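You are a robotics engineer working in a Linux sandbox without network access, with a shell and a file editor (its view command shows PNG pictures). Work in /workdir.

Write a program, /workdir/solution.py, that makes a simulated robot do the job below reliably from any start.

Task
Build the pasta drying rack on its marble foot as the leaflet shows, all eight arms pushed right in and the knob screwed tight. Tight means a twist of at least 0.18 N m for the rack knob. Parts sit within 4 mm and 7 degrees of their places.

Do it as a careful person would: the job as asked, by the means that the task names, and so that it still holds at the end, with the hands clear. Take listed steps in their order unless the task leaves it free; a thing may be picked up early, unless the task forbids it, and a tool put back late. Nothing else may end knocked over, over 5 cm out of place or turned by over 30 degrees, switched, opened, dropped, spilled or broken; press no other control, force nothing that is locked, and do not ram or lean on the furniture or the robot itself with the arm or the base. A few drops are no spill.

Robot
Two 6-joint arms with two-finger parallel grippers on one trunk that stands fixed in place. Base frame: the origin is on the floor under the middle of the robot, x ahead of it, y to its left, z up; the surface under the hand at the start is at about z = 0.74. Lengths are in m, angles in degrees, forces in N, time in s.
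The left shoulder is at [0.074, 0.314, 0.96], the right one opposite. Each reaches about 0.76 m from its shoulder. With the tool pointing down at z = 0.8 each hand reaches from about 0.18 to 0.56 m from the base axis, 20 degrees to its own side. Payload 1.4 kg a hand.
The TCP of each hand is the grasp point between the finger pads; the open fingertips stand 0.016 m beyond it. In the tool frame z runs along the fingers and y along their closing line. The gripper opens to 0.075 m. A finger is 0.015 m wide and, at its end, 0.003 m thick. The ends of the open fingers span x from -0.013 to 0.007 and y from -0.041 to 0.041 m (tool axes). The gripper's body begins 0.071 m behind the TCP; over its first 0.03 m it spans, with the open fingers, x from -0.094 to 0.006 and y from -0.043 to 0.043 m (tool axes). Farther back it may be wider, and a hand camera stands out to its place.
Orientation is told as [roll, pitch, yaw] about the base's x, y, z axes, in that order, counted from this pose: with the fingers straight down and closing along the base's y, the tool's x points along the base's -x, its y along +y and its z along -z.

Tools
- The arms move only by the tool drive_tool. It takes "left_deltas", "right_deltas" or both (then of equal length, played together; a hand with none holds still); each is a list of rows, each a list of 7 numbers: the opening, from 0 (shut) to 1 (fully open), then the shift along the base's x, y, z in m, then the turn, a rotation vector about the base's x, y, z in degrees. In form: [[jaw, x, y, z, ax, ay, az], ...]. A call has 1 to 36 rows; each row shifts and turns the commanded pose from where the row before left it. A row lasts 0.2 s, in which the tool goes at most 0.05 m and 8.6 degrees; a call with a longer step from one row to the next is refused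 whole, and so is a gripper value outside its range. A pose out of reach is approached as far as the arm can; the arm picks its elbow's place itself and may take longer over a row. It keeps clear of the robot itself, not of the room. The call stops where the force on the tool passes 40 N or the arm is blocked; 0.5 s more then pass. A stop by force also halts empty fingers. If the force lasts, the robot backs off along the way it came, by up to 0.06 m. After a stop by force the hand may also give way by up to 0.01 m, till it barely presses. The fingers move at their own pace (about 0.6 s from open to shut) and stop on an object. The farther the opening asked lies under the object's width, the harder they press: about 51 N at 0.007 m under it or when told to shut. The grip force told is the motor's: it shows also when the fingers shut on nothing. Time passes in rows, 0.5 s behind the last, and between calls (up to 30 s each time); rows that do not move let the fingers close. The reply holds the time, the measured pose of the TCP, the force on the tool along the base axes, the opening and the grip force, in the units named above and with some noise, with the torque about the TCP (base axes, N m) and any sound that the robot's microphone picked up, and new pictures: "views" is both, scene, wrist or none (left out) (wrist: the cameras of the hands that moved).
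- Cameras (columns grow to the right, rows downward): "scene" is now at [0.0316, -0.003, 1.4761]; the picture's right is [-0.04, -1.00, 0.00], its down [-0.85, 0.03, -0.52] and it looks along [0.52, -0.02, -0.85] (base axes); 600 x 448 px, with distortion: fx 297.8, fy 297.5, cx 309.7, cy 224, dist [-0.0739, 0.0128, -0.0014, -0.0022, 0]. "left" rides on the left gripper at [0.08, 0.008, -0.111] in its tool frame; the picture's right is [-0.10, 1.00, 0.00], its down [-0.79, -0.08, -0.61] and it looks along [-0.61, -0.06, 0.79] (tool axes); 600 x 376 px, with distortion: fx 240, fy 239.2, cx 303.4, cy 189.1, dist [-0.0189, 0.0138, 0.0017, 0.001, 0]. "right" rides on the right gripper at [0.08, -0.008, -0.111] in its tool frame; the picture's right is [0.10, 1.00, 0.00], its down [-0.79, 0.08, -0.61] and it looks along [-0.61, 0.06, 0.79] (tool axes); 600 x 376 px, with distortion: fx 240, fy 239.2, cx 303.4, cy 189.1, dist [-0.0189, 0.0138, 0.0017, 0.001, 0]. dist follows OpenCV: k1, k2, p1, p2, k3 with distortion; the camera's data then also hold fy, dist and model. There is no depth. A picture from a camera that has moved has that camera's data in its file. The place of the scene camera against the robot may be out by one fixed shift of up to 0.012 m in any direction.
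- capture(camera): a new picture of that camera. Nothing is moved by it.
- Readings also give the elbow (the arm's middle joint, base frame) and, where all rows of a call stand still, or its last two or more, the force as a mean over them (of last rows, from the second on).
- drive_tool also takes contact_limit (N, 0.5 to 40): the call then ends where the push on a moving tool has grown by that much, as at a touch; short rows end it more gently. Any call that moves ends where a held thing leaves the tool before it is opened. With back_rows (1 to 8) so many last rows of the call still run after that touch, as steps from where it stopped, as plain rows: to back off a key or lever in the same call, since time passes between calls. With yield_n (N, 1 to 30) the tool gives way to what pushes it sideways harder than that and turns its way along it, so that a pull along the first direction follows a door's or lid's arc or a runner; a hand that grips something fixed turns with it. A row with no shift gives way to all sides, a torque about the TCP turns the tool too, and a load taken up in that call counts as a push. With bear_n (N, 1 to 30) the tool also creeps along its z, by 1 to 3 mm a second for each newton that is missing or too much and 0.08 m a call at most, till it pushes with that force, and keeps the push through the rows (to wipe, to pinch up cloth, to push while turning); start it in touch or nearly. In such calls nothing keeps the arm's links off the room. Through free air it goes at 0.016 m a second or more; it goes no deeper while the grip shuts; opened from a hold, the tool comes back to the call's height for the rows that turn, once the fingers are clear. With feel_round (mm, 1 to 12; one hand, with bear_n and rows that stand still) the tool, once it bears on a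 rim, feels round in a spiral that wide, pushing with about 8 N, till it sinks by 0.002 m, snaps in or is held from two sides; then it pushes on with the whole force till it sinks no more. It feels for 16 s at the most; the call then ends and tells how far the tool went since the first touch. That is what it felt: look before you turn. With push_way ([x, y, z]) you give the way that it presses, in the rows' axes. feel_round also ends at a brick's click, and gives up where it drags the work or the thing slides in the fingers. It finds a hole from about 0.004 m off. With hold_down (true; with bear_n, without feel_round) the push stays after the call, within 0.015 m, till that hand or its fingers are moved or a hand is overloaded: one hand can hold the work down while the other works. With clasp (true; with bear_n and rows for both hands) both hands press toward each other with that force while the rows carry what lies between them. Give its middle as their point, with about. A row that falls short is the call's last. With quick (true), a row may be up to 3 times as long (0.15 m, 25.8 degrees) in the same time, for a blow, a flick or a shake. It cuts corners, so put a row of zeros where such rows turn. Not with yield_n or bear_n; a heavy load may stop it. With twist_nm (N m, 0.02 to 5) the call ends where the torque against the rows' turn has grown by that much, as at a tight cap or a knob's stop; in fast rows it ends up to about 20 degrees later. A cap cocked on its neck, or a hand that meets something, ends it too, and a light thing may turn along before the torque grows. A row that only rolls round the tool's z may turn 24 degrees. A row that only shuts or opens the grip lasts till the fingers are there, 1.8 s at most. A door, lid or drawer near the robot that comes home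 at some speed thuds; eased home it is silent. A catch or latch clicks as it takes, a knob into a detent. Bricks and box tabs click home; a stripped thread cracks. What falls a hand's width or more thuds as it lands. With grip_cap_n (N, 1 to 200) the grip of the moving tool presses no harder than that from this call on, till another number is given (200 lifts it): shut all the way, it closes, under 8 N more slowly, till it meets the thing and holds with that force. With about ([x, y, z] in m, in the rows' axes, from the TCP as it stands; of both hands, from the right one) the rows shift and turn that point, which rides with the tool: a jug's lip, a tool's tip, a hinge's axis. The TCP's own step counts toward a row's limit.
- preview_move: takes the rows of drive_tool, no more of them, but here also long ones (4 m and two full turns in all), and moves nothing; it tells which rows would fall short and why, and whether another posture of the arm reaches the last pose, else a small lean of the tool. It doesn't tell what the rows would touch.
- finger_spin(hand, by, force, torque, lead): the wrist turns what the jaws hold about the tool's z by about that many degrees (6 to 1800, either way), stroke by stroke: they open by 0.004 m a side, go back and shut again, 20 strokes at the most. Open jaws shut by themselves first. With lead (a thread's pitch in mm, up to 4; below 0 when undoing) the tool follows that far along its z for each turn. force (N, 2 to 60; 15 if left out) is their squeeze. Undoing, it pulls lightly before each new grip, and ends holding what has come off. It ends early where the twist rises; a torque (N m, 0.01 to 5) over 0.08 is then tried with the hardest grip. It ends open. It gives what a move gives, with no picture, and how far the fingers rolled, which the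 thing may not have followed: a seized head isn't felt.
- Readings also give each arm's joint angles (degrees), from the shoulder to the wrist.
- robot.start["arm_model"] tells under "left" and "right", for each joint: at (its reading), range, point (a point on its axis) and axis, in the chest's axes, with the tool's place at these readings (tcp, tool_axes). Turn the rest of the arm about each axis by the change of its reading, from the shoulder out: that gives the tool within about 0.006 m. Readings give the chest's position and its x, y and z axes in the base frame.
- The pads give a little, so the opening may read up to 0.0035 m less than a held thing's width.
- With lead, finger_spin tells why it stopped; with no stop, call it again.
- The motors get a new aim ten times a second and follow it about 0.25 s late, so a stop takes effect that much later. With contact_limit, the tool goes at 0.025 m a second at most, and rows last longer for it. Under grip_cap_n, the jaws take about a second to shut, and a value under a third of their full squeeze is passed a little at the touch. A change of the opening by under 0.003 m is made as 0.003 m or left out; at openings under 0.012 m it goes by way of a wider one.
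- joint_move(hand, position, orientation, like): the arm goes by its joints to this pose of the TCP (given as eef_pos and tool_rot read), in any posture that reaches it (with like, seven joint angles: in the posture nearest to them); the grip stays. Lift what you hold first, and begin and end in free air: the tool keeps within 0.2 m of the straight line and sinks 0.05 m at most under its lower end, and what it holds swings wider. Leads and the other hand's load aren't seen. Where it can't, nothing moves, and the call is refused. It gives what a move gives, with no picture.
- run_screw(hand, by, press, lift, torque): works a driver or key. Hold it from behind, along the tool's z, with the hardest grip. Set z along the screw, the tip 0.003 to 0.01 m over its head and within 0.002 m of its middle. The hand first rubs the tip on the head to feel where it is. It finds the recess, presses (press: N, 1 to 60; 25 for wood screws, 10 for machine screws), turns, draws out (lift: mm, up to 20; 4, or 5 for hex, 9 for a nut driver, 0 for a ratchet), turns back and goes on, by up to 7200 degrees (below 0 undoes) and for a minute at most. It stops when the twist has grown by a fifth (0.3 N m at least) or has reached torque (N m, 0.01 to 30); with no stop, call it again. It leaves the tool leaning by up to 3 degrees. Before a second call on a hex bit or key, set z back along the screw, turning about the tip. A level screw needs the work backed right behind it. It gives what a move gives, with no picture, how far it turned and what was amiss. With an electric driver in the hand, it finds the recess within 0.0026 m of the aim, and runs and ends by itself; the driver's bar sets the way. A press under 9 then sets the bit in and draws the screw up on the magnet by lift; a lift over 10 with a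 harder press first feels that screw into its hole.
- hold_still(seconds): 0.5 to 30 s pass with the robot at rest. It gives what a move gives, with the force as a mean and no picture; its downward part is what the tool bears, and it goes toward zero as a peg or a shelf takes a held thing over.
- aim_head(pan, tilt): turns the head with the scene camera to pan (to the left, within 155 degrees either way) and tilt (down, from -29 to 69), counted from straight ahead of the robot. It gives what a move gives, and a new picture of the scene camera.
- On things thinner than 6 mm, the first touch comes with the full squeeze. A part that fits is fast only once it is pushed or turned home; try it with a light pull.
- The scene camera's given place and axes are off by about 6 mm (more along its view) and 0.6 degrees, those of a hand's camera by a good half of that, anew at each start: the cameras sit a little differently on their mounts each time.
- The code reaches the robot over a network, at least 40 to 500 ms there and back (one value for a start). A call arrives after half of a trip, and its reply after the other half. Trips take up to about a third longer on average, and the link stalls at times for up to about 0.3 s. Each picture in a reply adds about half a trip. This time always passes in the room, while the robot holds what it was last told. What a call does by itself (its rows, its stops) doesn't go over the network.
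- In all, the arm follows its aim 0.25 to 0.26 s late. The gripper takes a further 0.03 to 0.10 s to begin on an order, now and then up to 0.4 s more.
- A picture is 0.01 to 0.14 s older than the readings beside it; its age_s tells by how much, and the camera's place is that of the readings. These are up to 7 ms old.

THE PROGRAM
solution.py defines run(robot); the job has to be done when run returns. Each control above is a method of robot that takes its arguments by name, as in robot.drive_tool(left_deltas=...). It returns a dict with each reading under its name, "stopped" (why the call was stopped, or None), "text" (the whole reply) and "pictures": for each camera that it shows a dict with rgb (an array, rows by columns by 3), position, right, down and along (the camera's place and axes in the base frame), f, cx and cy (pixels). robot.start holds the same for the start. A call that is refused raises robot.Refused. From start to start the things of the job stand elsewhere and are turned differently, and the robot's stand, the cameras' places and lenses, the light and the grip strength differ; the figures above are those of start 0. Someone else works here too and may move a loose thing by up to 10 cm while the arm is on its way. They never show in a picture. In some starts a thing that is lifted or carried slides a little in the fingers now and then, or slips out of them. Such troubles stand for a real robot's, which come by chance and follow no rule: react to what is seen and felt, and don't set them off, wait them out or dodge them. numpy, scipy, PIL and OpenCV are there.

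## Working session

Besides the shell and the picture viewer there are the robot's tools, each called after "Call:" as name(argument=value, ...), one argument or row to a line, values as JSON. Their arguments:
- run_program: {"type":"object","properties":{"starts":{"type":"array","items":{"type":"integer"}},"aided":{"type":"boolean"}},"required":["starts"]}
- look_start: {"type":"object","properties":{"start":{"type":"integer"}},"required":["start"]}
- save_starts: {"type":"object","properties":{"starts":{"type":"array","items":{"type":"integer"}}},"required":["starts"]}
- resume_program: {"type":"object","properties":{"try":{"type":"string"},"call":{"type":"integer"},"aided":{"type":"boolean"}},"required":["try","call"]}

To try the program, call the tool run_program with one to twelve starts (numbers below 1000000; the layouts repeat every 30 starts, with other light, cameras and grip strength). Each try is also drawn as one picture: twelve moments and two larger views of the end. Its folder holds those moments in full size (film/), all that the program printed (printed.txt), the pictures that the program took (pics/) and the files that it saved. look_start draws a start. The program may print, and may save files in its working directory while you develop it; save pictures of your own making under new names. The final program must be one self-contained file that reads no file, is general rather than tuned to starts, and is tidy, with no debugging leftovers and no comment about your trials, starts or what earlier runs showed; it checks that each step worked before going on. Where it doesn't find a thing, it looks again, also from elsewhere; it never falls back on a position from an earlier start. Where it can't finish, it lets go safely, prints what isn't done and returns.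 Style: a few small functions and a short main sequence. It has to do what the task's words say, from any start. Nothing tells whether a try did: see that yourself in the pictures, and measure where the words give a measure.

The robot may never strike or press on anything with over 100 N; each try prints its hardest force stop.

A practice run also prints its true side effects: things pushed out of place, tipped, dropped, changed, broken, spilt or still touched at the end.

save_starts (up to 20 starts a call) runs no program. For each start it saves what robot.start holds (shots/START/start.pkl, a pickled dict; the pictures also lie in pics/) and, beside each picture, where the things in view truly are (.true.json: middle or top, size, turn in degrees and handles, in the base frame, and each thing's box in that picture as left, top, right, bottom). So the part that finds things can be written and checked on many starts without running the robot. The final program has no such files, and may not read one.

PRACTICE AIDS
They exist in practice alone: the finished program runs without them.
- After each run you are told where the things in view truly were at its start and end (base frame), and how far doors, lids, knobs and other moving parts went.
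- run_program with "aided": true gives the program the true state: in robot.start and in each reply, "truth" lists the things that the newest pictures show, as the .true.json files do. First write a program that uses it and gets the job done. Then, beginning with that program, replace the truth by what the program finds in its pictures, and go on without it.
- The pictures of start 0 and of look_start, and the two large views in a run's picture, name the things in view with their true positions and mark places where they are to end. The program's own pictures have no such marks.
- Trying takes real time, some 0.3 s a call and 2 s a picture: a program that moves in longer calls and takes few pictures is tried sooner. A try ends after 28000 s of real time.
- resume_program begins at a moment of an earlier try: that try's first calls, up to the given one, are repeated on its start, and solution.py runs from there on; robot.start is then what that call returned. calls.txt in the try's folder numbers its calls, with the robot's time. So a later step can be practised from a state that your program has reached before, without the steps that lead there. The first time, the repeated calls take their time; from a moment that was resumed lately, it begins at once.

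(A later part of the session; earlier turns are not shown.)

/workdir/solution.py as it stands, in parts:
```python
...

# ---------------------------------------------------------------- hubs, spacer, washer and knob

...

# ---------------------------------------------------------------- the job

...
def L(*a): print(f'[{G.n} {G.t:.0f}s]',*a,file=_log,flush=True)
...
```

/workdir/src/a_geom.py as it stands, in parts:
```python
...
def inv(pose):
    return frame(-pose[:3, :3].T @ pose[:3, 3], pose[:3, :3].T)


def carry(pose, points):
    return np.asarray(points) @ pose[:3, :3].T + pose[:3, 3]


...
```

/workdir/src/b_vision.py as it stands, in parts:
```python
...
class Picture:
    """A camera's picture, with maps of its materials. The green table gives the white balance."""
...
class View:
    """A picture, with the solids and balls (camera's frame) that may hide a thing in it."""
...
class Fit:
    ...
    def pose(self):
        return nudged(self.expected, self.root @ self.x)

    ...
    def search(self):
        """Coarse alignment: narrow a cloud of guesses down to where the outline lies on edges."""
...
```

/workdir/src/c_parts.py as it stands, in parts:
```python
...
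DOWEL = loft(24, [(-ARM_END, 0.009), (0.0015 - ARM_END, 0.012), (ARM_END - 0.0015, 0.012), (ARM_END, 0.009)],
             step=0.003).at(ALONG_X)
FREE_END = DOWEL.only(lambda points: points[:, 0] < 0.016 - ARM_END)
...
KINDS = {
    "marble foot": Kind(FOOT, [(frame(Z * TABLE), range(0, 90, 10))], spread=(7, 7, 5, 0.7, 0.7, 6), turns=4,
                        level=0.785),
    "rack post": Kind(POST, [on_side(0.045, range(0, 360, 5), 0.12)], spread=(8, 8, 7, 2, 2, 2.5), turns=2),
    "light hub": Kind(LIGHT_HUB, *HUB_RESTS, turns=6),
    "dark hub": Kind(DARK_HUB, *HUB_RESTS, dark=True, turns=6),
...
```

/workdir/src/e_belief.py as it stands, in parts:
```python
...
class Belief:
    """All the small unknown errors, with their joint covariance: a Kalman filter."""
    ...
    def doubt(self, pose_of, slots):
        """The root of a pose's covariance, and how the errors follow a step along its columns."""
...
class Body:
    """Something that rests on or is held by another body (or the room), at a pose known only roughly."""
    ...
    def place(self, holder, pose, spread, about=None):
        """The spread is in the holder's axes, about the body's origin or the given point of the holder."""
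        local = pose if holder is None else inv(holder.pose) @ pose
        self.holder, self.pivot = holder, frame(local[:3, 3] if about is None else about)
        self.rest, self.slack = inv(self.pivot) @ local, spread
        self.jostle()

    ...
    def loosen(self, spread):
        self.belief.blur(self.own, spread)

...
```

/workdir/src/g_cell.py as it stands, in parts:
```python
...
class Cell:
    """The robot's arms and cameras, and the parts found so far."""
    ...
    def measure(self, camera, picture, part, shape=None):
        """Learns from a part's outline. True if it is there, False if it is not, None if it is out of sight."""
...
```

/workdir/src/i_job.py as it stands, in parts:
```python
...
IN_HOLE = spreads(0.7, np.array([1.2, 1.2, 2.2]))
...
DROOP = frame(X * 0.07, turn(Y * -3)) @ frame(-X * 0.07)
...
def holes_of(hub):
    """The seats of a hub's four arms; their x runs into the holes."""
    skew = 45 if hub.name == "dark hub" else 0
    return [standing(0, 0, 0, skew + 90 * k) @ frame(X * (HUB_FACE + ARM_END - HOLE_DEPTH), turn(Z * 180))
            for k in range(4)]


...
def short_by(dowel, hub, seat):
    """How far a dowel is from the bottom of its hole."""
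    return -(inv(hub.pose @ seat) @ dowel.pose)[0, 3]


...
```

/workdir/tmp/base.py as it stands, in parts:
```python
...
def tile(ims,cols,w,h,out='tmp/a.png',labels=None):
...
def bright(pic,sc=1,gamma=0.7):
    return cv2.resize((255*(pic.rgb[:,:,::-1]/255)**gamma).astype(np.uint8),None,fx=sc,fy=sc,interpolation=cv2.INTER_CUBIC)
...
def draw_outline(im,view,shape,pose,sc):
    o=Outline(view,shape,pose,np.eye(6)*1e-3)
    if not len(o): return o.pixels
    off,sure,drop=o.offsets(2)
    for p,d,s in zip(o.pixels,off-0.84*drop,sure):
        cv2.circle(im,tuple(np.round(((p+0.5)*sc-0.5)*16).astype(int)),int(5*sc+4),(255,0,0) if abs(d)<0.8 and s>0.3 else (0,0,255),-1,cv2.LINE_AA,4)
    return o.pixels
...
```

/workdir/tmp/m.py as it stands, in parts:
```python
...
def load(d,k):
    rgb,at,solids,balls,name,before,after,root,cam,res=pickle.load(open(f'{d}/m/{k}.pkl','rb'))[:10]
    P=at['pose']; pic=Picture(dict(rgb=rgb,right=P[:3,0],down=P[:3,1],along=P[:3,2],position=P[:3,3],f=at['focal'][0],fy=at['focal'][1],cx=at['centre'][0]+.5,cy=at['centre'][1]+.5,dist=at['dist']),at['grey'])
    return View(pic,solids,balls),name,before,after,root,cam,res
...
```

```bash
cd /workdir && for r in runs/03[0-9] runs/04*; do echo $r $(ls $r | wc -l) $(grep -l "DEPTH" $r/*/log.txt 2>/dev/null | wc -l) $(grep -l "step 10" $r/*/log.txt 2>/dev/null | wc -l); done; ls runs/041 runs/041/$(ls runs/041 | head -1) | head -40; cat tmp/t3.py; cat tmp/base.py; cat exp/press.py
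```

```text
runs/03[0-9] 0 0 0
runs/040_start1033 6 0 0
runs/040_start1034 6 0 0
runs/040_start1035 6 0 0
runs/040_start1036 6 0 0
runs/040_start1040 6 0 0
runs/040_start1041 6 0 0
runs/040_start1042 6 0 0
runs/040_start1043 6 0 0
runs/040_start1044 6 0 0
runs/040_start1045 6 0 0
runs/040_start1047 6 0 0
runs/040_start1049 6 0 0
runs/041_start1029 17 0 0
runs/041_start1031 17 0 0
runs/041_start1036 17 0 0
runs/041_start1037 17 0 0
runs/041_start1038 17 0 0
runs/041_start1042 17 0 0
runs/041_start1043 17 0 0
runs/041_start1044 17 0 0
runs/041_start1046 17 0 0
runs/041_start1048 17 0 0
runs/041_start1066 17 0 0
runs/041_start1073 17 0 0
import glob,re,sys
for f in sorted(glob.glob('runs/%s_*/log.txt'%sys.argv[1])):
    last='';rows=[];step='';pend=None
    def cur():
        ds=re.findall(r'([ld])(-?\d+):([\d.]+)',last); k='d' if step in('7','12') else 'l'; tgt=125 if k=='d' else 167
        c=[(abs((int(b)-tgt+180)%360-180),r) for a,b,r in ds if a==k]
        return min(c)[1] if c else '?'
    for l in open(f):
        if '=== step' in l: step=(l.split()+['']*3)[4]
        if 'DEPTH' in l:
            last=l
            if pend: rows.append('b'+cur()); pend=None
        if 'before release' in l: pend=1
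        if '] PUSH' in l: rows.append('\n   %s P%+.0f'%(step,1000*float(l.split()[-1])))
        if '] pressed' in l: rows.append('press')
        if 'TROUBLE' in l: rows.append('T:'+l.split('(')[1][:40])
        if re.search(r'\] in (True|False|None)',l):
            rows.append('%s/%s%s'%(cur(),l.split('(')[1].split()[0],'' if ' True' in l else '!'))
        if 'TRUE' in l: rows.append('\n   '+' '.join(re.findall(r"'([ld] r[\d.]+)",l)))
    if rows: print(f[5:18],' '.join(rows))
import sys; sys.path.insert(0,'/workdir')
import pickle, json, time, glob
for f in sorted(glob.glob('/workdir/src/[a-z]_*.py')): exec(compile(open(f).read(),f,'exec'))
from dev import pose as rpose, q6, Kin, Rec
np.set_printoptions(precision=2,suppress=True,linewidth=200)
def tile(ims,cols,w,h,out='tmp/a.png',labels=None):
    T=[]
    for k,im in enumerate(ims):
        s=min(w/im.shape[1],h/im.shape[0]); im=cv2.resize(im,None,fx=s,fy=s,interpolation=cv2.INTER_AREA if s<1 else cv2.INTER_CUBIC)[:h,:w]
        c=np.zeros((h,w,3),np.uint8); c[:im.shape[0],:im.shape[1]]=im
        if labels: cv2.putText(c,str(labels[k]),(4,16),0,0.5,(0,255,255),1)
        T.append(c)
    while len(T)%cols: T.append(T[0]*0)
    cv2.imwrite(out,np.vstack([np.hstack(T[i:i+cols]) for i in range(0,len(T),cols)]))
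def bright(pic,sc=1,gamma=0.7):
    return cv2.resize((255*(pic.rgb[:,:,::-1]/255)**gamma).astype(np.uint8),None,fx=sc,fy=sc,interpolation=cv2.INTER_CUBIC)
def draw_balls(im,pic,B,sc):
    B=moved(B,inv(pic.pose)); m=np.zeros(im.shape[:2],np.uint8)
    for b in B:
        if b[2]<b[3]+0.005 or np.abs(b[:2]/b[2]).max()>1.7: continue
        d=unit(b[:3]); u=unit(np.cross(d,X)); v=np.cross(d,u); a=np.linspace(0,6.28,16)[:,None]
        cv2.fillPoly(m,[((pic.pixels(b[:3]+b[3]*(u*np.cos(a)+v*np.sin(a)))+0.5)*sc).astype(np.int32)],1)
    cv2.drawContours(im,cv2.findContours(m,cv2.RETR_LIST,cv2.CHAIN_APPROX_NONE)[0],-1,(0,0,255),1)
    return im
def draw_outline(im,view,shape,pose,sc):
    o=Outline(view,shape,pose,np.eye(6)*1e-3)
    if not len(o): return o.pixels
    off,sure,drop=o.offsets(2)
    for p,d,s in zip(o.pixels,off-0.84*drop,sure):
        cv2.circle(im,tuple(np.round(((p+0.5)*sc-0.5)*16).astype(int)),int(5*sc+4),(255,0,0) if abs(d)<0.8 and s>0.3 else (0,0,255),-1,cv2.LINE_AA,4)
    return o.pixels
def true_pose(t):
    T=standing(*t['centre'],t['yaw'])
    if t['name']=='rack post': T=T@frame((0,0,0),turn(X*-90))@frame(-Z*0.1415)
    if t['name']=='marble foot': T=T@frame(-Z*0.026)
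    return T
import types
def load_cp(path):
    m=types.ModuleType('sol'); sys.modules['sol']=m
    for k,v in list(globals().items()):
        if isinstance(v,type): setattr(m,k,v)
    return pickle.load(open(path,'rb'))
def mm(s): return '('+' '.join('%.1f'%v for v in np.r_[np.asarray(s[:3])*1000])+(' | '+' '.join('%.1f'%v for v in s[3:]) if len(s)>3 else '')+')'
def named(cell,n): return [p for p in cell.parts if p.name==n]
LIMIT=3000
G.push=[0.005,-0.008,0.005,-0.008,0.005,-0.008]
def PUSH():
    v=G.push.pop(0) if G.push else -0.005
    L('PUSH',v); return v
_release=release
def release(cell,arm,*a,**k):
    if arm.load.name=='rack arm':
        G.depth=''; L('before release'); cell.picture(cell.right.camera); G.depth=''
    _release(cell,arm,*a,**k)
_inspect=inspect
def inspect(*a):
    G.depth=''; return _inspect(*a)
def lower(cell):
    hub=cell.rack['light hub']
    while sum(p.name=='rack arm' for p in cell.on(hub))<2:
        fit_dowel(cell,hub,[s for s in holes_of(hub) if dowel_in(cell,hub,s) is None])
def main(robot):
    cell=Cell(Spy(robot))
    for i,(title,step,*a) in enumerate(STEPS[:8]):
        L('=== step',i,title)
        if i==4: persist(cell,lower)
        else: persist(cell,step,*a)
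        checkpoint(str(i),cell)
    clear_hands(cell); true_report(cell); print('done')ls: cannot access 'runs/03[0-9]': No such file or directory
ls: cannot access 'runs/041': No such file or directory
ls: cannot access 'runs/041': No such file or directory
ls: cannot access 'runs/041/': No such file or directory
```

```bash
cd /workdir && ls runs | sed 's/_start.*//' | uniq -c | tr '\n' ' '; echo; for r in 033 034 035 036 037 038 039 041; do echo $r $(grep -l "DEPTH" runs/${r}_*/log.txt 2>/dev/null | wc -l) $(grep -l "step 10" runs/${r}_*/log.txt 2>/dev/null | wc -l); done; grep -h "DEPTH" runs/041_start1042/log.txt | tail -22 | cut -c1-200; cat runs/040_start1042/printed.txt; ls runs/040_start1042
```

```text
      1 002       1 004       1 005       1 006       1 007       1 008      12 009       4 010       4 011       4 012       2 013       4 014       1 015       1 016       1 017       1 018       1 019       1 020       1 021       1 022       1 023       1 024       1 025       1 026       1 027       1 028       4 029       4 030       8 031       1 032       6 033       1 034       1 035      12 036      12 037       8 038       6 039      12 040      12 041 
033 0 5
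034 1 1
035 1 1
036 12 12
037 0 0
038 0 0
039 0 0
041 12 0
[264 471s] DEPTH l-115:92.9 l155:92.8 [('marble', -115.0, 0), ('light ', -115.0, 3), ('dark h', 179.0, 0)]
[268 478s] DEPTH l-115:92.7 l156:93.2 [('marble', -115.0, 0), ('light ', -115.0, 0), ('dark h', 179.0, 0)]
[327 565s] DEPTH d110:95.9 l-115:92.7 l156:93.2 [('marble', -115.0, 0), ('light ', -115.0, 0), ('dark h', 154.0, 1)]
[329 567s] DEPTH d110:95.5 l-115:92.7 l156:93.2 [('marble', -115.0, 0), ('light ', -115.0, 0), ('dark h', 155.0, 0)]
[332 570s] DEPTH d110:96.0 l-115:92.7 l156:93.2 [('marble', -115.0, 0), ('light ', -115.0, 0), ('dark h', 155.0, 3)]
[340 584s] DEPTH d109:93.7 l-115:93.6 l156:92.8 [('marble', -115.0, 0), ('light ', -115.0, 0), ('dark h', 155.0, 4)]
[365 624s] DEPTH d-157:93.8 l-112:92.9 l-23:93.3 [('marble', -25.0, 0), ('light ', -23.0, 0), ('dark h', -111.0, 1)]
[395 657s] DEPTH d-159:94.2 d114:95.3 l-113:93.3 l-23:93.7 [('marble', -25.0, 0), ('light ', -24.0, 0), ('dark h', -114.0, 2)]
[397 659s] DEPTH d-161:93.4 d112:92.5 l-114:92.9 l-24:93.3 [('marble', -25.0, 0), ('light ', -24.0, 2), ('dark h', -115.0, 2)]
[400 662s] DEPTH d-160:93.9 d112:92.7 l-114:92.8 l-24:93.2 [('marble', -25.0, 0), ('light ', -24.0, 0), ('dark h', -114.0, 3)]
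[408 676s] DEPTH d-161:93.2 d111:92.3 l-114:91.8 l-24:93.2 [('marble', -25.0, 0), ('light ', -25.0, 0), ('dark h', -115.0, 3)]
[433 716s] DEPTH d-156:93.0 d-69:93.6 l-22:92.9 l67:93.3 [('marble', 65.0, 0), ('light ', 67.0, 0), ('dark h', -23.0, 3)]
[447 737s] DEPTH d-157:92.5 d-69:93.3 d112:96.0 l-23:93.3 l66:92.8 [('marble', 65.0, 0), ('light ', 66.0, 0), ('dark h', -24.0, 2)]
[449 739s] DEPTH d-156:92.0 d-69:94.6 d112:96.1 l-23:92.4 l67:92.4 [('marble', 65.0, 0), ('light ', 67.0, 0), ('dark h', -23.0, 3)]
[452 742s] DEPTH d-156:92.8 d-69:94.1 d112:97.4 l-23:93.3 l67:92.4 [('marble', 65.0, 0), ('light ', 67.0, 0), ('dark h', -23.0, 0)]
[460 755s] DEPTH d-157:92.4 d-70:93.7 d113:94.6 l-24:92.2 l65:92.7 [('marble', 65.0, 0), ('light ', 65.0, 0), ('dark h', -24.0, 0)]
[472 773s] DEPTH d-157:93.3 d-70:93.7 d113:94.6 l-24:92.2 l65:92.7 [('marble', 65.0, 0), ('light ', 65.0, 0), ('dark h', -24.0, 0)]
[485 795s] DEPTH d-150:95.5 d-61:92.7 d27:93.6 l69:93.1 l158:92.6 [('marble', 157.0, 0), ('light ', 159.0, 0), ('dark h', 73.0, 0)]
[499 816s] DEPTH d-151:95.0 d-61:92.2 d27:94.0 d118:94.8 l68:92.5 l158:92.9 [('marble', 157.0, 0), ('light ', 158.0, 0), ('dark h', 72.0, 0)]
[501 818s] DEPTH d-152:94.9 d-62:92.8 d26:93.6 d117:91.2 l68:92.9 l157:93.2 [('marble', 157.0, 0), ('light ', 157.0, 2), ('dark h', 71.0, 2)]
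[504 821s] DEPTH d-153:95.8 d-63:92.2 d25:94.0 d117:91.7 l67:93.3 l156:92.8 [('marble', 157.0, 0), ('light ', 156.0, 0), ('dark h', 70.0, 0)]
[512 835s] DEPTH d-153:95.3 d-63:92.2 d25:94.0 d115:91.8 l67:92.4 l157:92.4 [('marble', 157.0, 0), ('light ', 157.0, 0), ('dark h', 70.0, 0)]
The rack is built: all eight arms are in and the knob is tight.
calls.txt
film
film.png
pics
printed.txt
solution.py
```

```bash
cd /workdir && cat > tmp/t5.py <<'E'
import glob,re,sys
import numpy as np
for f in sorted(glob.glob('runs/%s_*/log.txt'%sys.argv[1])):
    step='0'; T={}; order=[]; yaw0=None
    seg=0; names=[]
    for l in open(f):
        if '=== step' in l: step=(l.split()+['']*3)[4]; names.append(step); seg=len(names)-1
        if 'DEPTH' in l:
            m=re.search(r"\('dark h', (-?[\d.]+), (\d+)\)",l)
            if not m: continue
            y=float(m.group(1))
            for a,b,r in re.findall(r'([ld])(-?\d+):([\d.]+)',l):
                if a=='d':
                    k=int(round(((int(b)-y-45)%360)/90))%4
                    if k not in T: T[k]={}; order.append(k)
                    T[k].setdefault((len(order),step) if step=='7' else (9,step),[]).append(float(r))
    print(f[5:18])
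    for k in order:
        print('   ',' '.join('%s:%.1f'%(s[1]+('.%d'%s[0] if s[0]<9 else ''),np.mean(v[-3:])) for s,v in T[k].items()))
E
python3 tmp/t5.py 036
```

```text
036_start300/
    7.1:92.5 7.2:92.5 7.3:92.8 7.4:93.1 8:93.1 9:93.1 10:92.7
    7.2:92.0 7.3:92.1 7.4:92.1 8:92.1 9:92.4 10:92.1
    7.3:91.9 7.4:92.1 8:92.1 9:91.8 10:92.1
    7.4:93.8 8:91.5 9:91.9 10:92.4
036_start301/
    7.1:92.3 7.2:92.6 7.3:92.5 7.4:92.6 8:92.9 9:92.2 10:92.2
    7.2:92.3 7.3:92.1 7.4:92.2 8:92.4 9:92.2 10:92.4
    7.3:92.1 7.4:92.6 8:92.0 9:92.2 10:93.5
    7.4:93.2 8:92.5 9:93.2 10:92.5
036_start302/
    7.1:92.5 7.2:92.1 7.3:92.1 7.4:92.7 8:92.7 9:92.8 10:92.8
    7.2:92.0 7.3:92.4 7.4:92.5 8:92.8 9:92.6 10:92.5
    7.3:92.4 7.4:92.7 8:92.3 9:91.9 10:92.8
    7.4:93.5 8:92.1 9:91.7 10:92.9
036_start303/
    7.1:92.1 7.2:91.9 7.3:92.5 7.4:92.7 8:92.7 9:92.5 10:92.5 12:92.7 13:92.8 14:92.7
    7.2:92.1 7.3:91.9 7.4:92.1 8:92.2 9:92.5 10:92.3 12:92.8 13:92.6 14:92.7
    7.3:92.0 7.4:92.1 8:92.2 9:92.2 10:92.5 12:92.8 13:92.8 14:93.0
    7.4:94.6 8:92.2 9:91.8 10:92.9 12:92.2 13:91.9 14:92.2
036_start304/
    7.1:92.0 7.2:92.5 7.3:92.2 7.4:92.1 8:92.2 9:92.6 10:92.8 13:92.7 14:93.1
    7.2:92.1 7.3:92.0 7.4:92.1 8:92.2 9:92.2 10:92.3 13:92.7 14:92.5
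    7.3:92.0 7.4:92.1 8:92.2 9:92.5 10:92.2 13:92.5 14:92.5
    7.4:93.9 8:92.6 9:92.3 10:92.9 13:92.2 14:92.7
036_start305/
    7.1:92.1 7.2:92.3 7.3:92.7 7.4:92.3 8:92.4 9:92.6 10:92.9
    7.2:91.9 7.3:92.2 7.4:92.5 8:92.5 9:92.5 10:92.9
    7.3:92.0 7.4:92.0 8:92.0 9:92.5 10:92.3
    7.4:93.8 8:92.9 9:92.0 10:92.2
036_start306/
    7.1:93.0 7.2:93.6 7.3:92.6 7.4:93.2 8:92.3 9:93.3 10:92.7
    7.2:92.0 7.3:92.6 7.4:92.4 8:92.2 9:92.4 10:92.3
    7.3:92.3 7.4:92.4 8:92.8 9:92.2 10:92.7
    7.4:93.4 8:91.9 9:92.3 10:92.5
036_start307/
    7.1:92.5 7.2:92.6 7.3:92.5 7.4:92.2 8:92.3 9:92.5 10:93.0
    7.2:92.7 7.3:92.1 7.4:92.2 8:92.3 9:92.3 10:92.4
    7.3:93.0 7.4:93.1 8:93.1 9:93.1 10:93.7
    7.4:93.9 8:92.6 9:92.2 10:92.7
036_start308/
    7.1:92.1 7.2:92.4 7.3:92.5 7.4:92.5 8:92.6 9:92.5 10:92.7
    7.2:92.1 7.3:92.5 7.4:93.0 8:91.9 9:92.8 10:92.8
    7.3:92.4 7.4:92.2 8:92.1 9:92.0 10:92.6
    7.4:94.0 8:92.5 9:92.2 10:92.3
036_start310/
    7.1:92.4 7.2:92.8 7.3:92.3 7.4:92.2 8:92.4 9:92.5 10:92.4
    7.2:92.2 7.3:92.4 7.4:92.2 8:92.2 9:92.3 10:92.2
    7.3:92.3 7.4:92.2 8:92.5 9:92.5 10:92.8
    7.4:94.6 8:92.2 9:92.5 10:92.8
036_start312/
    7.1:92.3 7.2:92.6 7.3:92.0 7.4:92.2 8:92.3 9:93.0 10:93.0
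    7.2:92.2 7.3:92.4 7.4:92.7 8:92.7 9:92.7 10:92.0
    7.3:92.5 7.4:92.4 8:92.4 9:92.2 10:92.7
    7.4:94.2 8:92.3 9:92.2 10:92.8
036_start319/
    7.1:92.5 7.2:92.4 7.3:92.6 7.4:93.1 8:93.1 9:92.1 10:92.5
    7.2:92.5 7.3:92.5 7.4:93.3 8:92.9 9:92.5 10:93.0
    7.3:92.2 7.4:92.5 8:92.2 9:92.7 10:92.9
    7.4:93.8 8:91.7 9:91.9 10:92.4
```

```bash
cd /workdir && python3 tmp/t5.py 041; python3 - <<'E'
import difflib,re
def part(f):
    s=open(f).read(); a=s.index('# ---------------------------------------------------------------- hubs, spacer'); b=s.index('# ---------------------------------------------------------------- the job')
    return [l for l in s[a:b].split('\n') if not l.strip().startswith('L(')]
for l in difflib.unified_diff(part('runs/036_start300/solution.py'),part('final_v1.py'),lineterm='',n=1): print(l[:170])
E
```

```text
041_start1029
    7.1:93.5 7.2:93.2 7.3:93.7 7.4:93.1
    7.2:92.7 7.3:93.1 7.4:92.3
    7.3:92.3 7.4:93.0
    7.4:92.4
041_start1031
    7.1:93.1 7.2:94.1 7.3:93.2 7.4:93.5
    7.2:92.8 7.3:92.5 7.4:92.5
    7.3:92.8 7.4:92.5
    7.4:92.4
041_start1036
    7.1:95.0 7.2:94.9 7.3:94.8 7.4:95.3
    7.2:92.4 7.3:92.3 7.4:92.3
    7.3:92.5 7.4:92.2
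    7.4:92.1
041_start1037
    7.1:93.8 7.2:94.3 7.3:94.3 7.4:94.2
    7.2:92.2 7.3:92.4 7.4:92.3
    7.3:93.0 7.4:92.3
    7.4:92.0
041_start1038
    7.1:93.5 7.2:93.8 7.3:93.1 7.4:93.6
    7.2:92.5 7.3:91.9 7.4:92.5
    7.3:95.8 7.4:95.7
    7.4:92.0
041_start1042
    7.1:93.9 7.2:93.4 7.3:93.8 7.4:93.9
    7.2:92.6 7.3:92.7 7.4:92.4
    7.3:95.0 7.4:95.3
    7.4:91.6
041_start1043
    7.1:93.4 7.2:93.3 7.3:93.2 7.4:93.3
    7.2:92.3 7.3:92.8 7.4:92.2
    7.3:92.6 7.4:92.5
    7.4:92.1
041_start1044
    7.1:94.4 7.2:94.7 7.3:95.1 7.4:94.8
    7.2:92.5 7.3:92.4 7.4:92.4
    7.3:92.4 7.4:92.5
    7.4:92.0
041_start1046
    7.1:94.0 7.2:94.2 7.3:94.3 7.4:94.2
    7.2:92.5 7.3:92.5 7.4:92.8
    7.3:92.6 7.4:93.5
    7.4:92.2
041_start1048
    7.1:93.4 7.2:93.3 7.3:93.1 7.4:93.2
    7.2:92.7 7.3:92.2 7.4:92.6
    7.3:92.9 7.4:93.2
    7.4:91.9
041_start1066
    7.1:92.7 7.2:93.0 7.3:92.6 7.4:92.9
    7.2:92.5 7.3:92.8 7.4:92.5
    7.3:92.6 7.4:92.4
    7.4:92.0
041_start1073
    7.1:92.9 7.2:93.0 7.3:92.9 7.4:92.8
    7.2:93.0 7.3:92.7 7.4:93.0
    7.3:92.1 7.4:92.6
    7.4:92.3
--- 
+++ 
@@ -11,2 +11,4 @@
     _, period, _, pads = RINGS[part.name]
+    if part.pose[2, 2] < 0.5:
+        return []
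     holes = 45 * (part.name == "dark hub")
@@ -14,3 +16,3 @@
              behind(part.pose @ tool_at(Z * (pads + up), angle, pitch), back))
-            for angle in range(0, 360, 45 if period == 90 else 15) for up in (0, 0.003)
+            for angle in range(0, 360, 45 if period == 90 else 15) for up in (0, 0.003, 0.006, 0.008)
             for cost, pitch, back in ((0, 48, 0.006), (6, 42, 0.006), (5, 53, 0.006), (20, 34, 0.005), (25, 56, 0.012),
@@ -72,4 +74,4 @@
             raise Lost(knob)
-        stopped = cell.drive(arm, [grip(head) for head in np.linspace(middle + 50, middle - 50, 45 if stops else 22)[1:]],
-                             0.045, twist_nm=0.3)
+        stroke = [grip(head) for head in np.linspace(middle + 50, middle - 50, 45 if stops else 22)[1:]]
+        stopped = cell.drive(arm, stroke, 0.045, twist_nm=0.3)
         turned = middle + 50 - hand_heading(arm.pose)
@@ -106,3 +108,4 @@
 def dowel_in(cell, hub, seat):
-    return next((part for part in cell.on(hub) if np.linalg.norm(part.position - carry(hub.pose, seat[:3, 3])) < 0.04), None)
+    middle = carry(hub.pose, seat[:3, 3])
+    return next((part for part in cell.on(hub) if np.linalg.norm(part.position - middle) < 0.04), None)
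 
@@ -112,3 +115,4 @@
     return [(abs(pitch - 45) + abs(lean) / 2 + 2000 * up,
-             behind(frame(dowel.position - 0.025 * tip, turn(tip * lean)) @ tool_at(Z * up, bearing(tip), pitch), 0.005))
+             frame(dowel.position - 0.025 * tip, turn(tip * lean))
+             @ behind(tool_at(Z * up, bearing(tip), pitch), 0.005))
             for tip in (dowel.pose[:3, 0], -dowel.pose[:3, 0]) for pitch in (38, 45, 50)
@@ -192,3 +196,3 @@
     if not any([whole, end, cell.look(arm.camera, hub, dowel)[1]]):
-        cell.forget(dowel)
+        cell.mislay(dowel)
         raise Lost(dowel)
@@ -216,3 +220,3 @@
     if not whole and not end and not cell.look(cell.head, dowel)[0]:
-        cell.forget(dowel)
+        cell.mislay(dowel)
         return
@@ -255,3 +259,4 @@
             dowel = dowel_in(cell, hub, seat)
-            if dowel and not (all(gauge(cell, cell.head, picture, dowel, seat)) and short_by(dowel, hub, seat) < SHORT[1]):
+            seen = dowel and all(gauge(cell, cell.head, picture, dowel, seat))
+            if not seen or short_by(dowel, hub, seat) >= SHORT[1]:
                 cell.right_in.discard(dowel)
```

```bash
cd /workdir && python3 - <<'E'
import glob,re
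import numpy as np
rows=[]
for f in sorted(glob.glob('runs/041_*/log.txt')):
    L=open(f).read().split('\n')
    for i,l in enumerate(L):
        if re.search(r'\] in (True|False|None)',l):
            p=L[i-1]
            m=re.search(r'#(\d+) left sees rack arm: (\w+) q([\d.]+) n(\d+) \|x\|([\d.]+)',p)
            if m: rows.append((f[9:18],)+m.groups())
print(len(rows), {k:sum(r[2]==k for r in rows) for k in ('True','False','None')})
print(np.histogram([float(r[3]) for r in rows],np.arange(0,1.01,.1))[0])
print([r for r in rows if r[2]!='True'][::4][:24])
E
ls tmp/*.py | tr '\n' ' '; cat tmp/s.sh; grep -n "def only" -A8 src/a_geom.py
```

```text
166 {'True': 157, 'False': 9, 'None': 0}
[ 0  1  4  3  3 12 12 32 63 36]
[('start1037', '656', 'False', '0.33', '73', '1.4'), ('start1044', '338', 'False', '0.40', '50', '0.9'), ('start1073', '734', 'False', '0.16', '45', '2.0')]
tmp/am.py tmp/ba.py tmp/base.py tmp/col.py tmp/crad.py tmp/crop.py tmp/data.py tmp/det.py tmp/detshow.py tmp/fallen.py tmp/far.py tmp/fitdev.py tmp/g.py tmp/g1.py tmp/g2.py tmp/g3.py tmp/hue.py tmp/id1.py tmp/id2.py tmp/j.py tmp/k.py tmp/k2.py tmp/k3.py tmp/knobs.py tmp/knobs2.py tmp/lint.py tmp/m.py tmp/mem.py tmp/merits.py tmp/mont.py tmp/q.py tmp/r1.py tmp/reach.py tmp/regress.py tmp/sc.py tmp/shapes0.py tmp/sheet.py tmp/site.py tmp/slides.py tmp/stiff.py tmp/t1.py tmp/t2.py tmp/t3.py tmp/t4.py tmp/t5.py tmp/tip.py tmp/z.py #!/bin/bash
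# s.sh RUN [pattern]: key lines of each try of a run
for d in runs/$1_start*; do echo "#### $d"; grep -E "${2:-=== step|TROUBLE|line up|to go|seated|pushed|\] in |knob gap|check |TRUE|heard}" $d/log.txt | cut -c1-${3:-170}; done
94:    def only(self, keep):
95-        return Shape(self.edges[keep(self.edges[:, :3])], self.solids)
96-
97-
98-WOOD, STONE, BORE = range(3)
99-
100-
101-def ring(sides, width, bevel=0.0):
102-    """Corners of a regular polygon, given its width across flats; a bevel cuts its corners off."""
```

```bash
cd /workdir && grep -n "class Rec" -A22 dev.py | cut -c1-200; ls runs/041_start1036 runs/041_start1036/pics | head -30; head -12 runs/041_start1036/calls.txt | cut -c1-200; cat runs/041_start1036/pics/$(ls runs/041_start1036/pics | grep json | sed -n 30p) | head -c 900; nproc; python3 tmp/t3.py 041 | head -32 | cut -c1-120
```

```text
36:class Rec:
37-    def __init__(s,robot):
38-        s.r=robot; s.log=[('start',{},robot.start)]; s.last=robot.start; s.start=robot.start; s.Refused=robot.Refused
39-    def __getattr__(s,n):
40-        f=getattr(s.r,n)
41-        def g(**k):
42-            o=f(**k); s.log.append((n,k,o))
43-            if 'left_eef_pos' in o: s.last=o
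44-            return o
45-        return g
46-    def save(s,n='log.pkl'): pickle.dump(s.log,open(n,'wb'))
47-def pose(o,h): return np.array(o[h+'_eef_pos']),rpy(o[h+'_tool_rot'])
48-def q6(o,h): return np.array(o[h+'_joint angles'])[[0,1,3,4,5,6]]
49-np.set_printoptions(precision=4,suppress=True,linewidth=200)
50-def rows(dp,dr,jaw,v=0.04,w=7):
51-    n=int(max(1,np.ceil(np.linalg.norm(dp)/v),np.ceil(np.linalg.norm(dr)/w)))
52-    return [[jaw,*(dp/n).tolist(),*(dr/n).tolist()]]*n
53-def go(r,h,p,a,jaw=1.0,views='wrist',**k):
54-    p0,Rc=pose(r.last,h); R=rpy(a) if len(np.shape(a))==1 else a
55-    o=r.drive_tool(**{h+'_deltas':rows(np.array(p)-p0,logR(R@Rc.T),jaw)},views=views,**k)
56-    p1,R1=pose(o,h)
57-    print(len(r.log)-1,h,'err',((p1-p)*1000).round(1),logR(R1@R.T).round(1),o['stopped'],o[h+'_contact_force'],o['time'])
58-    return o
runs/041_start1036:
calls.txt
cp_0.pkl
cp_1.pkl
cp_2.pkl
cp_3.pkl
cp_4.pkl
cp_5.pkl
cp_6.pkl
cp_7.pkl
film
film.png
log.txt
m
pics
printed.txt
raw.pkl
solution.py

runs/041_start1036/pics:
000_left.json
000_left.png
000_right.json
000_right.png
000_scene.json
000_scene.png
004_scene.json
004_scene.png
008_left.json
008_left.png
1 3.2 s drive_tool
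2 7.3 s drive_tool
3 8.8 s aim_head
4 20.9 s drive_tool
5 22.4 s drive_tool
6 22.7 s capture
7 27.7 s drive_tool
8 28.0 s capture
9 32.3 s drive_tool
10 32.6 s capture
11 39.4 s drive_tool
12 39.7 s capture
{"position": [0.285, 0.1188, 0.9039], "right": [0.3028, 0.9485, 0.0929], "down": [0.0495, -0.1129, 0.9923], "along": [0.9518, -0.2959, -0.0812], "f": 240.0, "cx": 303.4, "cy": 189.1, "fy": 239.2, "dist": [-0.0189, 0.0138, 0.0017, 0.001, 0], "model": "radial", "age_s": 0.028}2
041_start1029 
   4 P+5 b96.8 97.4/2.4 press 93.2/0.7 
   4 P-8 b92.4 91.7/0.2 press 93.3/0.7 T:'the wooden spacer could not be lined up 
   7 P+5 b96.7 96.8/1.8 press 93.1/0.5 
   7 P-8 b91.6 92.5/0.2 press 92.9/-0.2 
   7 P+5 b96.3 96.4/2.0 press 92.3/-0.6 
   7 P-8 b92.4 91.9/-0.1 press 93.0/-0.2 
   l r93.5 l r93.2 d r93.2 d r91.9 d r93.0 d r93.0
041_start1031 
   4 P+5 b96.2 96.8/2.9 press 92.0/0.3 
   4 P-8 b92.2 91.7/0.0 press 92.9/0.7 
   7 P+5 b97.1 97.7/1.8 press 93.1/0.5 
   7 P-8 b91.9 93.0/0.4 press 92.1/-0.1 
   7 P+5 b96.4 97.4/2.1 press 92.7/-0.7 
   7 P-8 b92.1 93.0/0.2 press 92.0/-0.2 
   l r92.2 l r92.8 d r94.1 d r93.0 d r92.0 d r92.0
041_start1036 
   4 P+5 b95.8 96.7/3.8 press 92.5/0.8 
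   4 P-8 b92.3 92.5/1.3 press 92.5/0.7 
   7 P+5 b97.1 97.6/2.3 press 95.4/0.0 
   7 P-8 b92.8 92.5/0.6 press 92.9/-0.2 
   7 P+5 b96.4 96.0/2.2 press 93.2/-0.4 
   7 P-8 b91.6 92.1/0.2 press 92.7/-0.2 
   l r92.2 l r92.2 d r95.2 d r91.9 d r92.1 d r92.7
041_start1037 
   4 P+5 b96.6 96.4/1.8 press 92.3/-0.1 
   4 P-8 b91.7 91.9/0.2 press 92.8/0.4 
   7 P+5 b96.2 96.5/4.3 press 93.5/0.2 
   7 P-8 b91.9 92.1/0.6 press 92.1/0.1 
   7 P+5 b96.7 96.8/0.1 press 92.4/0.2 
   7 P-8 b92.2 91.3/0.5 press 92.6/0.2 
   l r93.1 l r92.5 d r93.6 d r91.8 d r92.6 d r92.6
```

```bash
cd /workdir && cat > tmp/t6.py <<'E'
exec(open('tmp/base.py').read())
import re
def load_m(d,k):
    rgb,meta,solids,balls,name,before,after,root,cam,res=pickle.load(open(f'{d}/m/{k}.pkl','rb'))
    P=meta['pose']
    pic=Picture(dict(rgb=rgb,position=P[:3,3],right=P[:3,0],down=P[:3,1],along=P[:3,2],f=meta['focal'][0],fy=meta['focal'][1],cx=meta['centre'][0]+.5,cy=meta['centre'][1]+.5,dist=meta['dist']),meta['grey'])
    return types.SimpleNamespace(pic=pic,view=View(pic,solids,balls),before=before,after=after,root=root,res=res,name=name,cam=cam)
def cases(run='041'):
    for f in sorted(glob.glob(f'runs/{run}_*/log.txt')):
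        Ls=open(f).read().split('\n'); last=''; step=''
        for i,l in enumerate(Ls):
            if '=== step' in l: step=l.split()[4]
            if 'DEPTH' in l: last=l
            if re.search(r'\] in (True|False|None)',l):
                ks=[int(re.search(r'#(\d+)',x).group(1)) for x in Ls[i-9:i] if ' sees ' in x][-5:]
                ds=re.findall(r'([ld])(-?\d+):([\d.]+)',last); k='d' if step in('7','12') else 'l'; tgt=125 if k=='d' else 167
                c=[(abs((int(b)-tgt+180)%360-180),r) for a,b,r in ds if a==k]
                yield f[:-8],ks,k,float(min(c)[1]),float(l.split('(')[1].split()[0]),[x for x in Ls[i-9:i] if ' sees ' in x][-5:]
if __name__=='__main__':
    C=[c for c in cases() if c[3]>96 and c[4]<1.9]
    ims=[]
    for c in C[:3]:
        print(c[:5]); [print('   ',x[:110]) for x in c[5]]
        for j,shape in ((2,DOWEL),(4,DOWEL)):
            m=load_m(c[0],c[1][j]); im=bright(m.pic,2); draw_outline(im,m.view,shape,m.after,2); ims.append(im)
    tile(ims,2,1000,627)
E
python3 tmp/t6.py
```

```text
('runs/041_start1029', [544, 545, 546, 547, 548], 'd', 96.8, 1.8)
    [375 633s] #544 right sees dark hub: True q0.91 n195 |x|1.7 step (0.4 0.8 0.3 | -1.7 -0.5 -0.1) est-true (2.8 
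    [375 633s] #545 right sees rack arm: True q0.99 n103 |x|1.2 step (-1.7 -1.1 -1.7 | -1.1 -0.5 1.5) est-true (4.
    [375 633s] #546 right sees rack arm: True q0.92 n24 |x|0.0 step (-0.1 0.0 -0.0 | -0.0 -0.0 -0.0) est-true (4.0
    [376 633s] #547 left sees dark hub: True q0.85 n111 |x|1.5 step (1.7 1.2 1.4 | -0.3 -0.5 -0.1) est-true (3.1 -
    [376 633s] #548 left sees rack arm: True q0.60 n76 |x|2.5 step (1.0 3.2 -0.8 | -0.4 -0.4 -1.1) est-true (4.5 -
('runs/041_start1031', [561, 562, 563, 564, 565], 'd', 97.7, 1.8)
    [377 754s] #561 right sees dark hub: True q0.63 n200 |x|1.2 step (0.1 0.8 0.0 | -1.0 -0.4 1.6) est-true (4.8 7
    [377 754s] #562 right sees rack arm: True q0.98 n105 |x|2.4 step (-0.5 -0.9 -4.6 | -2.6 -1.6 0.8) est-true (4.
    [377 754s] #563 right sees rack arm: True q0.96 n24 |x|0.1 step (-0.1 -0.1 -0.0 | -0.0 -0.0 -0.0) est-true (4.
    [378 754s] #564 left sees dark hub: True q0.77 n104 |x|1.2 step (1.6 0.7 1.2 | -0.3 -0.3 -0.1) est-true (5.2 7
    [378 754s] #565 left sees rack arm: True q0.82 n87 |x|3.6 step (1.7 3.5 -1.0 | -0.5 -0.6 -1.8) est-true (4.5 3
('runs/041_start1037', [220, 221, 222, 223, 224], 'l', 96.4, 1.8)
    [163 359s] #220 right sees light hub: True q0.82 n194 |x|1.2 step (-0.1 0.4 0.1 | -0.5 -1.1 1.0) est-true (-3.
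    [163 359s] #221 right sees rack arm: True q0.99 n101 |x|0.6 step (-0.7 -1.4 -0.6 | -0.2 -0.3 1.2) est-true (0.
    [163 359s] #222 right sees rack arm: True q1.00 n23 |x|0.2 step (-0.2 0.1 0.0 | -0.0 0.0 -0.0) est-true (-0.1 
    [164 359s] #223 left sees light hub: True q0.81 n100 |x|0.9 step (-0.9 -1.5 0.7 | -0.1 -0.1 -0.1) est-true (-3
    [164 359s] #224 left sees rack arm: True q0.87 n75 |x|2.6 step (-1.1 2.1 -1.0 | -0.2 -0.7 -1.4) est-true (-1.6
```

View /workdir/tmp/a.png

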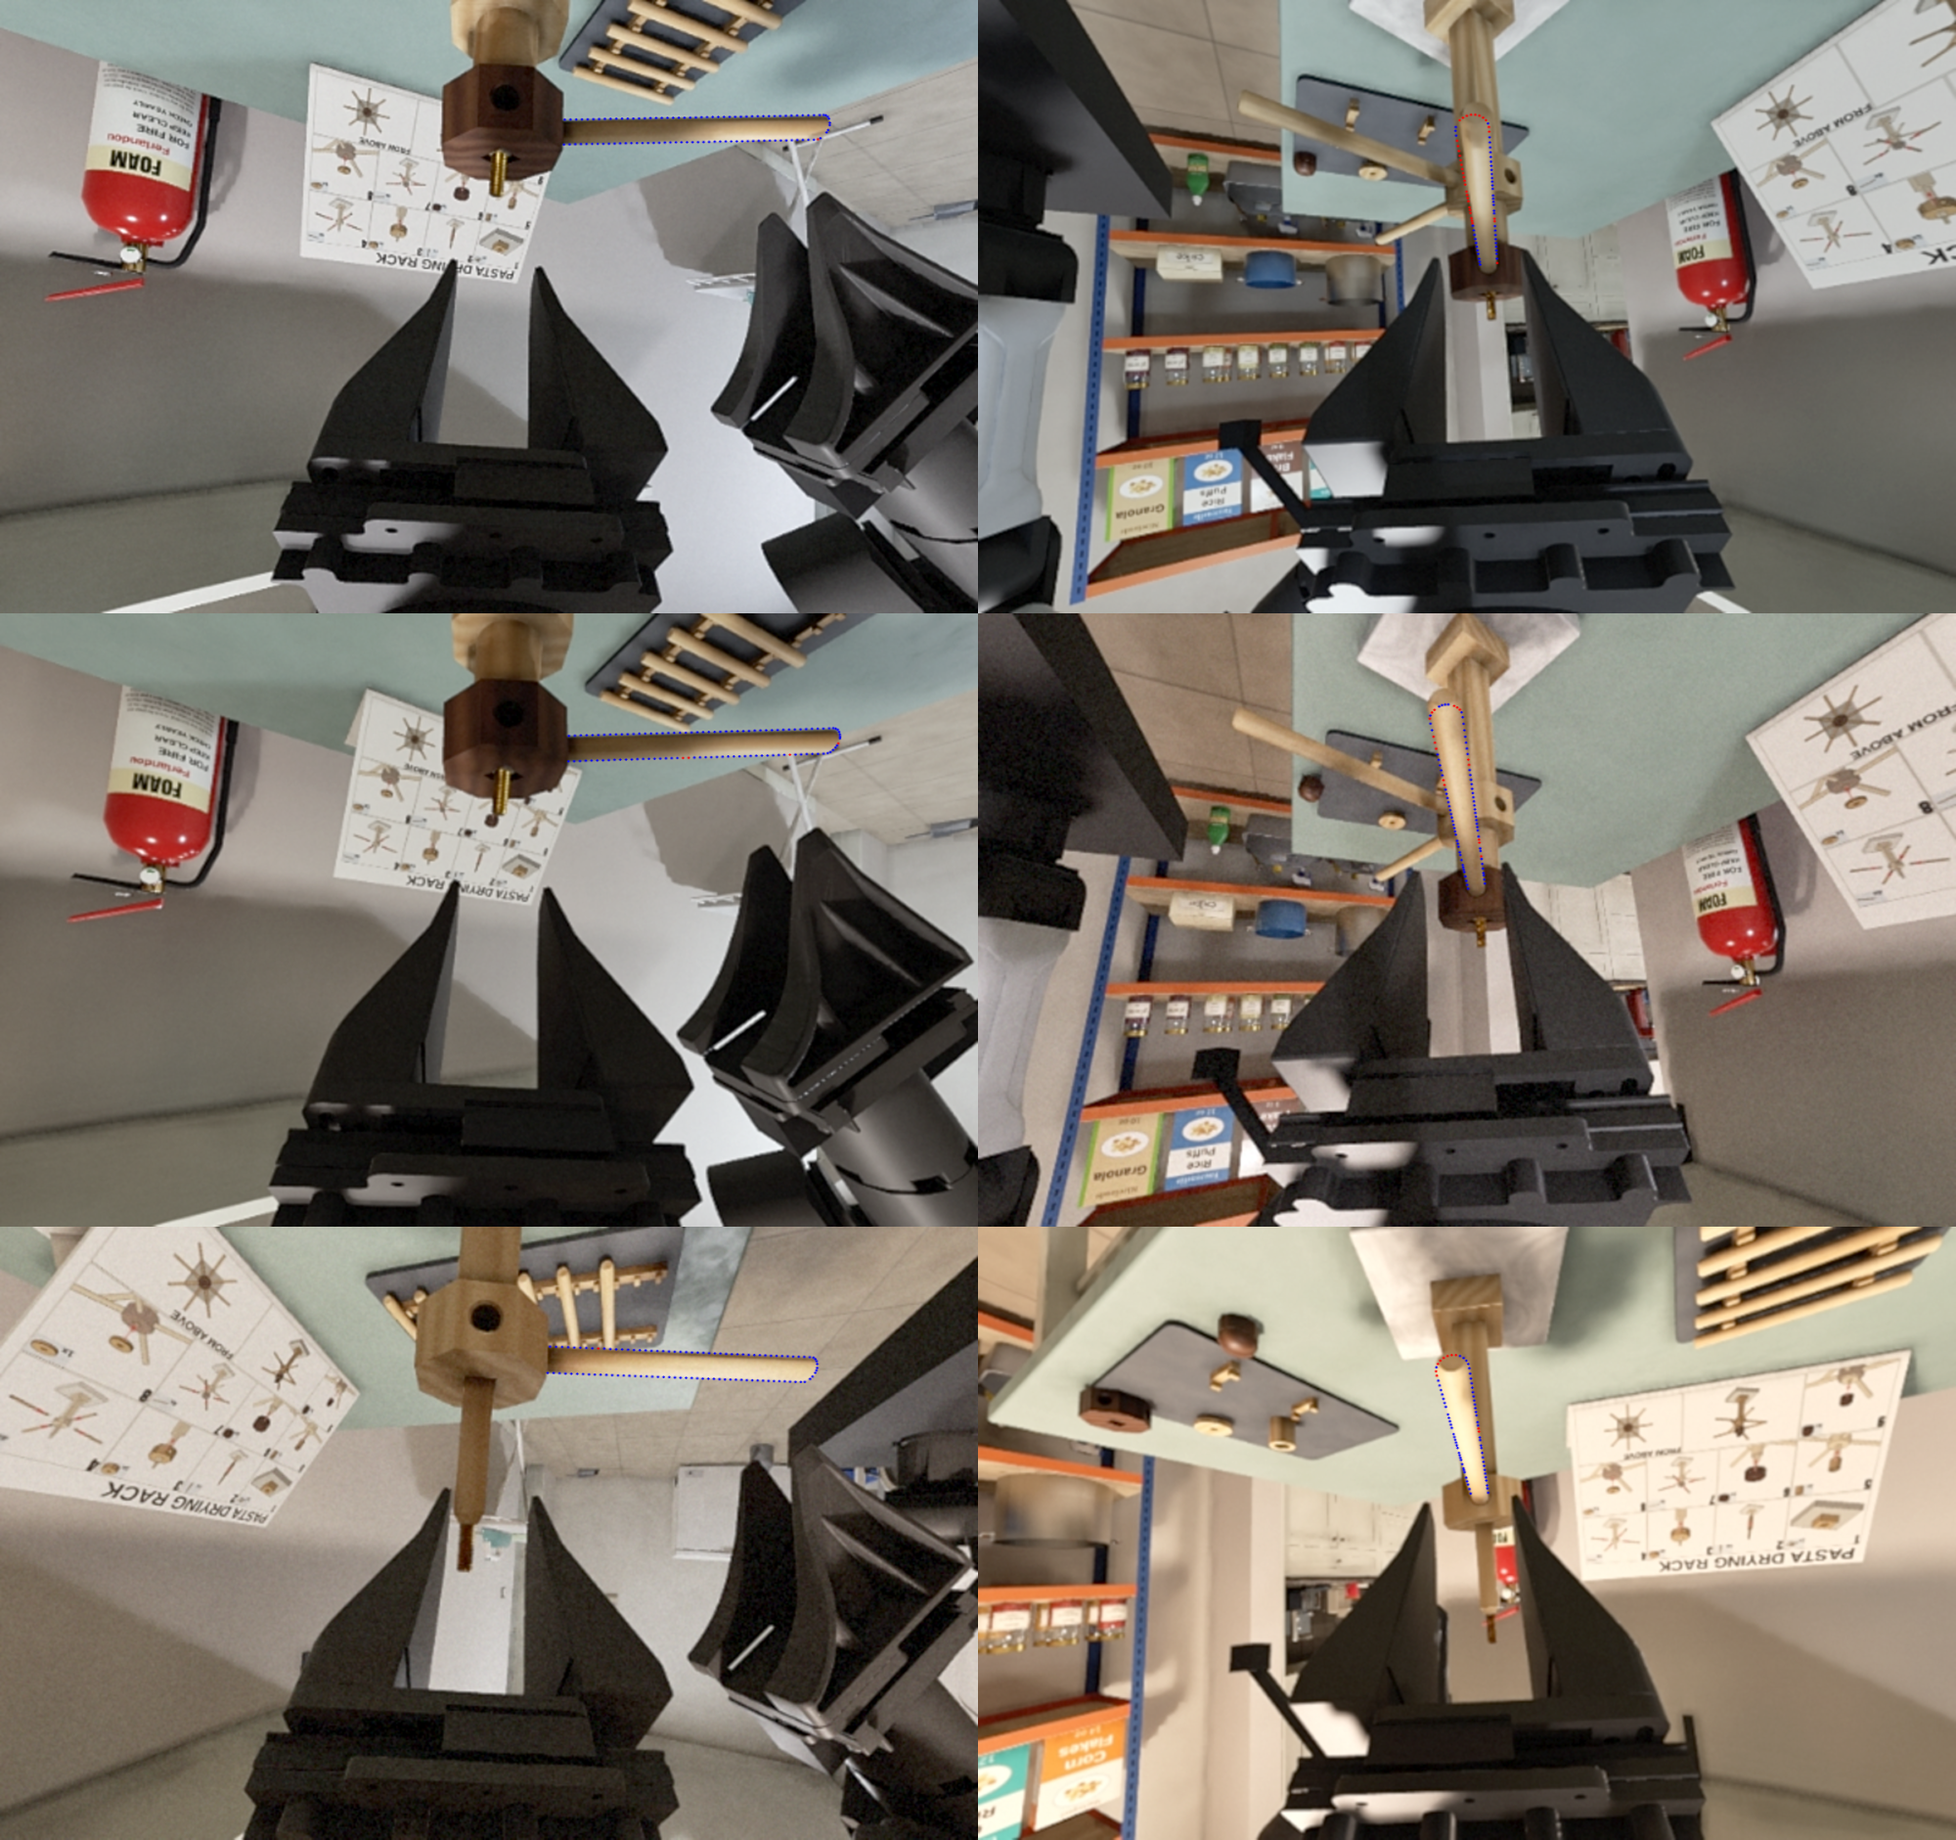

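```bash
cd /workdir && cat > tmp/t7.py <<'E'
__name__='x'
exec(open('tmp/t6.py').read())
from multiprocessing import Pool
def setup(c):
    M=[load_m(c[0],k) for k in c[1]]
    if [m.cam for m in M]!=['right']*3+['left']*2: return None
    cell=Cell.__new__(Cell); B=cell.belief=Belief(); cell.setbacks=0
    hub=Body(B,M[0].name,KINDS[M[0].name].shape); hub.place(None,np.eye(4),np.zeros(6))
    cams={}
    for m in (M[0],M[3]):
        # camera placed so that the hub's pose in it has the logged prior
        h=Body(B,'h'); h.place(None,np.eye(4),np.zeros(6))
        cam=Body(B,m.cam); cam.place(None,inv(m.before),np.zeros(6),about=(0,0,0))
        R=inv(m.before)[:3,:3]; R6=np.kron(np.eye(2),R); C=R6@m.root@m.root.T@R6.T
        B.covariance[np.ix_(cam.own,cam.own)]=C; cams[m.cam]=cam
    seat=min(holes_of(hub),key=lambda s:np.linalg.norm(s[:3,3]-(inv(M[0].after)@M[1].before)[:3,3]))
    d=Body(B,'rack arm',DOWEL)
    views={('right',hub):M[0].view,('right',d):M[1].view,('left',hub):M[3].view,('left',d):M[4].view}
    cell.view=lambda cam,pic,part:views[cam.name,part]
    return cell,hub,d,seat,cams['right'],cams['left']
def one(c):
    out=[]
    for v in VARS:
        s=setup(c)
        if not s: return None
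        cell,hub,d,seat,R,Lc=s
        ax=np.abs(seat[:3,0]); m=lambda cam,p,sh=None:cell.measure(cam,None,p,sh)
        d.place(hub,seat@DROOP,IN_HOLE,about=carry(seat,X*0.07))
        res=[]
        for op in v.split():
            if op=='H': m(R,hub)
            elif op=='h': m(Lc,hub)
            elif op=='W': res.append(m(R,d))
            elif op=='w': res.append(m(Lc,d))
            elif op=='E': res.append(m(R,d,FREE_END))
            elif op=='e': res.append(m(Lc,d,FREE_END))
            elif op[0]=='a': d.loosen(np.r_[float(op[1:])/1000*ax,0,0,0])
        root,_=cell.belief.doubt(lambda:inv(hub.pose@seat)@d.pose,d.slots)
        out.append((1000*short_by(d,hub,seat),1000*np.linalg.norm(root[0]),all(res)))
    return c[3]-92.2,out
VARS=sys.argv[1:]
C=list(cases())
with Pool(2) as p: Rr=[r for r in p.map(one,C) if r]
t=np.array([r[0] for r in Rr])
for j,v in enumerate(VARS):
    e=np.array([r[1][j][0] for r in Rr]); sd=np.array([r[1][j][1] for r in Rr]); ok=np.array([r[1][j][2] for r in Rr])
    out=t>3; inn=t<1
    print('%-22s ok %d/%d sd %.2f | out: mean %.2f min %.1f %s| in: mean %.2f sd %.2f max %s | err sd %.2f'%(v,ok.sum(),len(ok),sd.mean(),e[out].mean(),e[out].min(),np.sort(e[out])[:5].round(1),e[inn].mean(),e[inn].std(),np.sort(e[inn])[-5:].round(1),(e-t).std()))
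print(t[t>3].mean(),(t>3).sum(),(t<1).sum())
E
export OMP_NUM_THREADS=1 OPENBLAS_NUM_THREADS=1; time python3 tmp/t7.py "H W a4 E h w" "a4 H h W w E" "a4 H h w W E" "a4 H h W E w" "a3 H h W w E e"
```

```text
Traceback (most recent call last):
  File "/workdir/tmp/t7.py", line 43, in <module>
    with Pool(2) as p: Rr=[r for r in p.map(one,C) if r]
                                      ~~~~~^^^^^^^
_pickle.PicklingError: Can't pickle <function one at 0x7fa3bb52b2e0>: import of module 'x' failed

real	0m0.393s
user	0m0.356s
sys	0m0.032s
```

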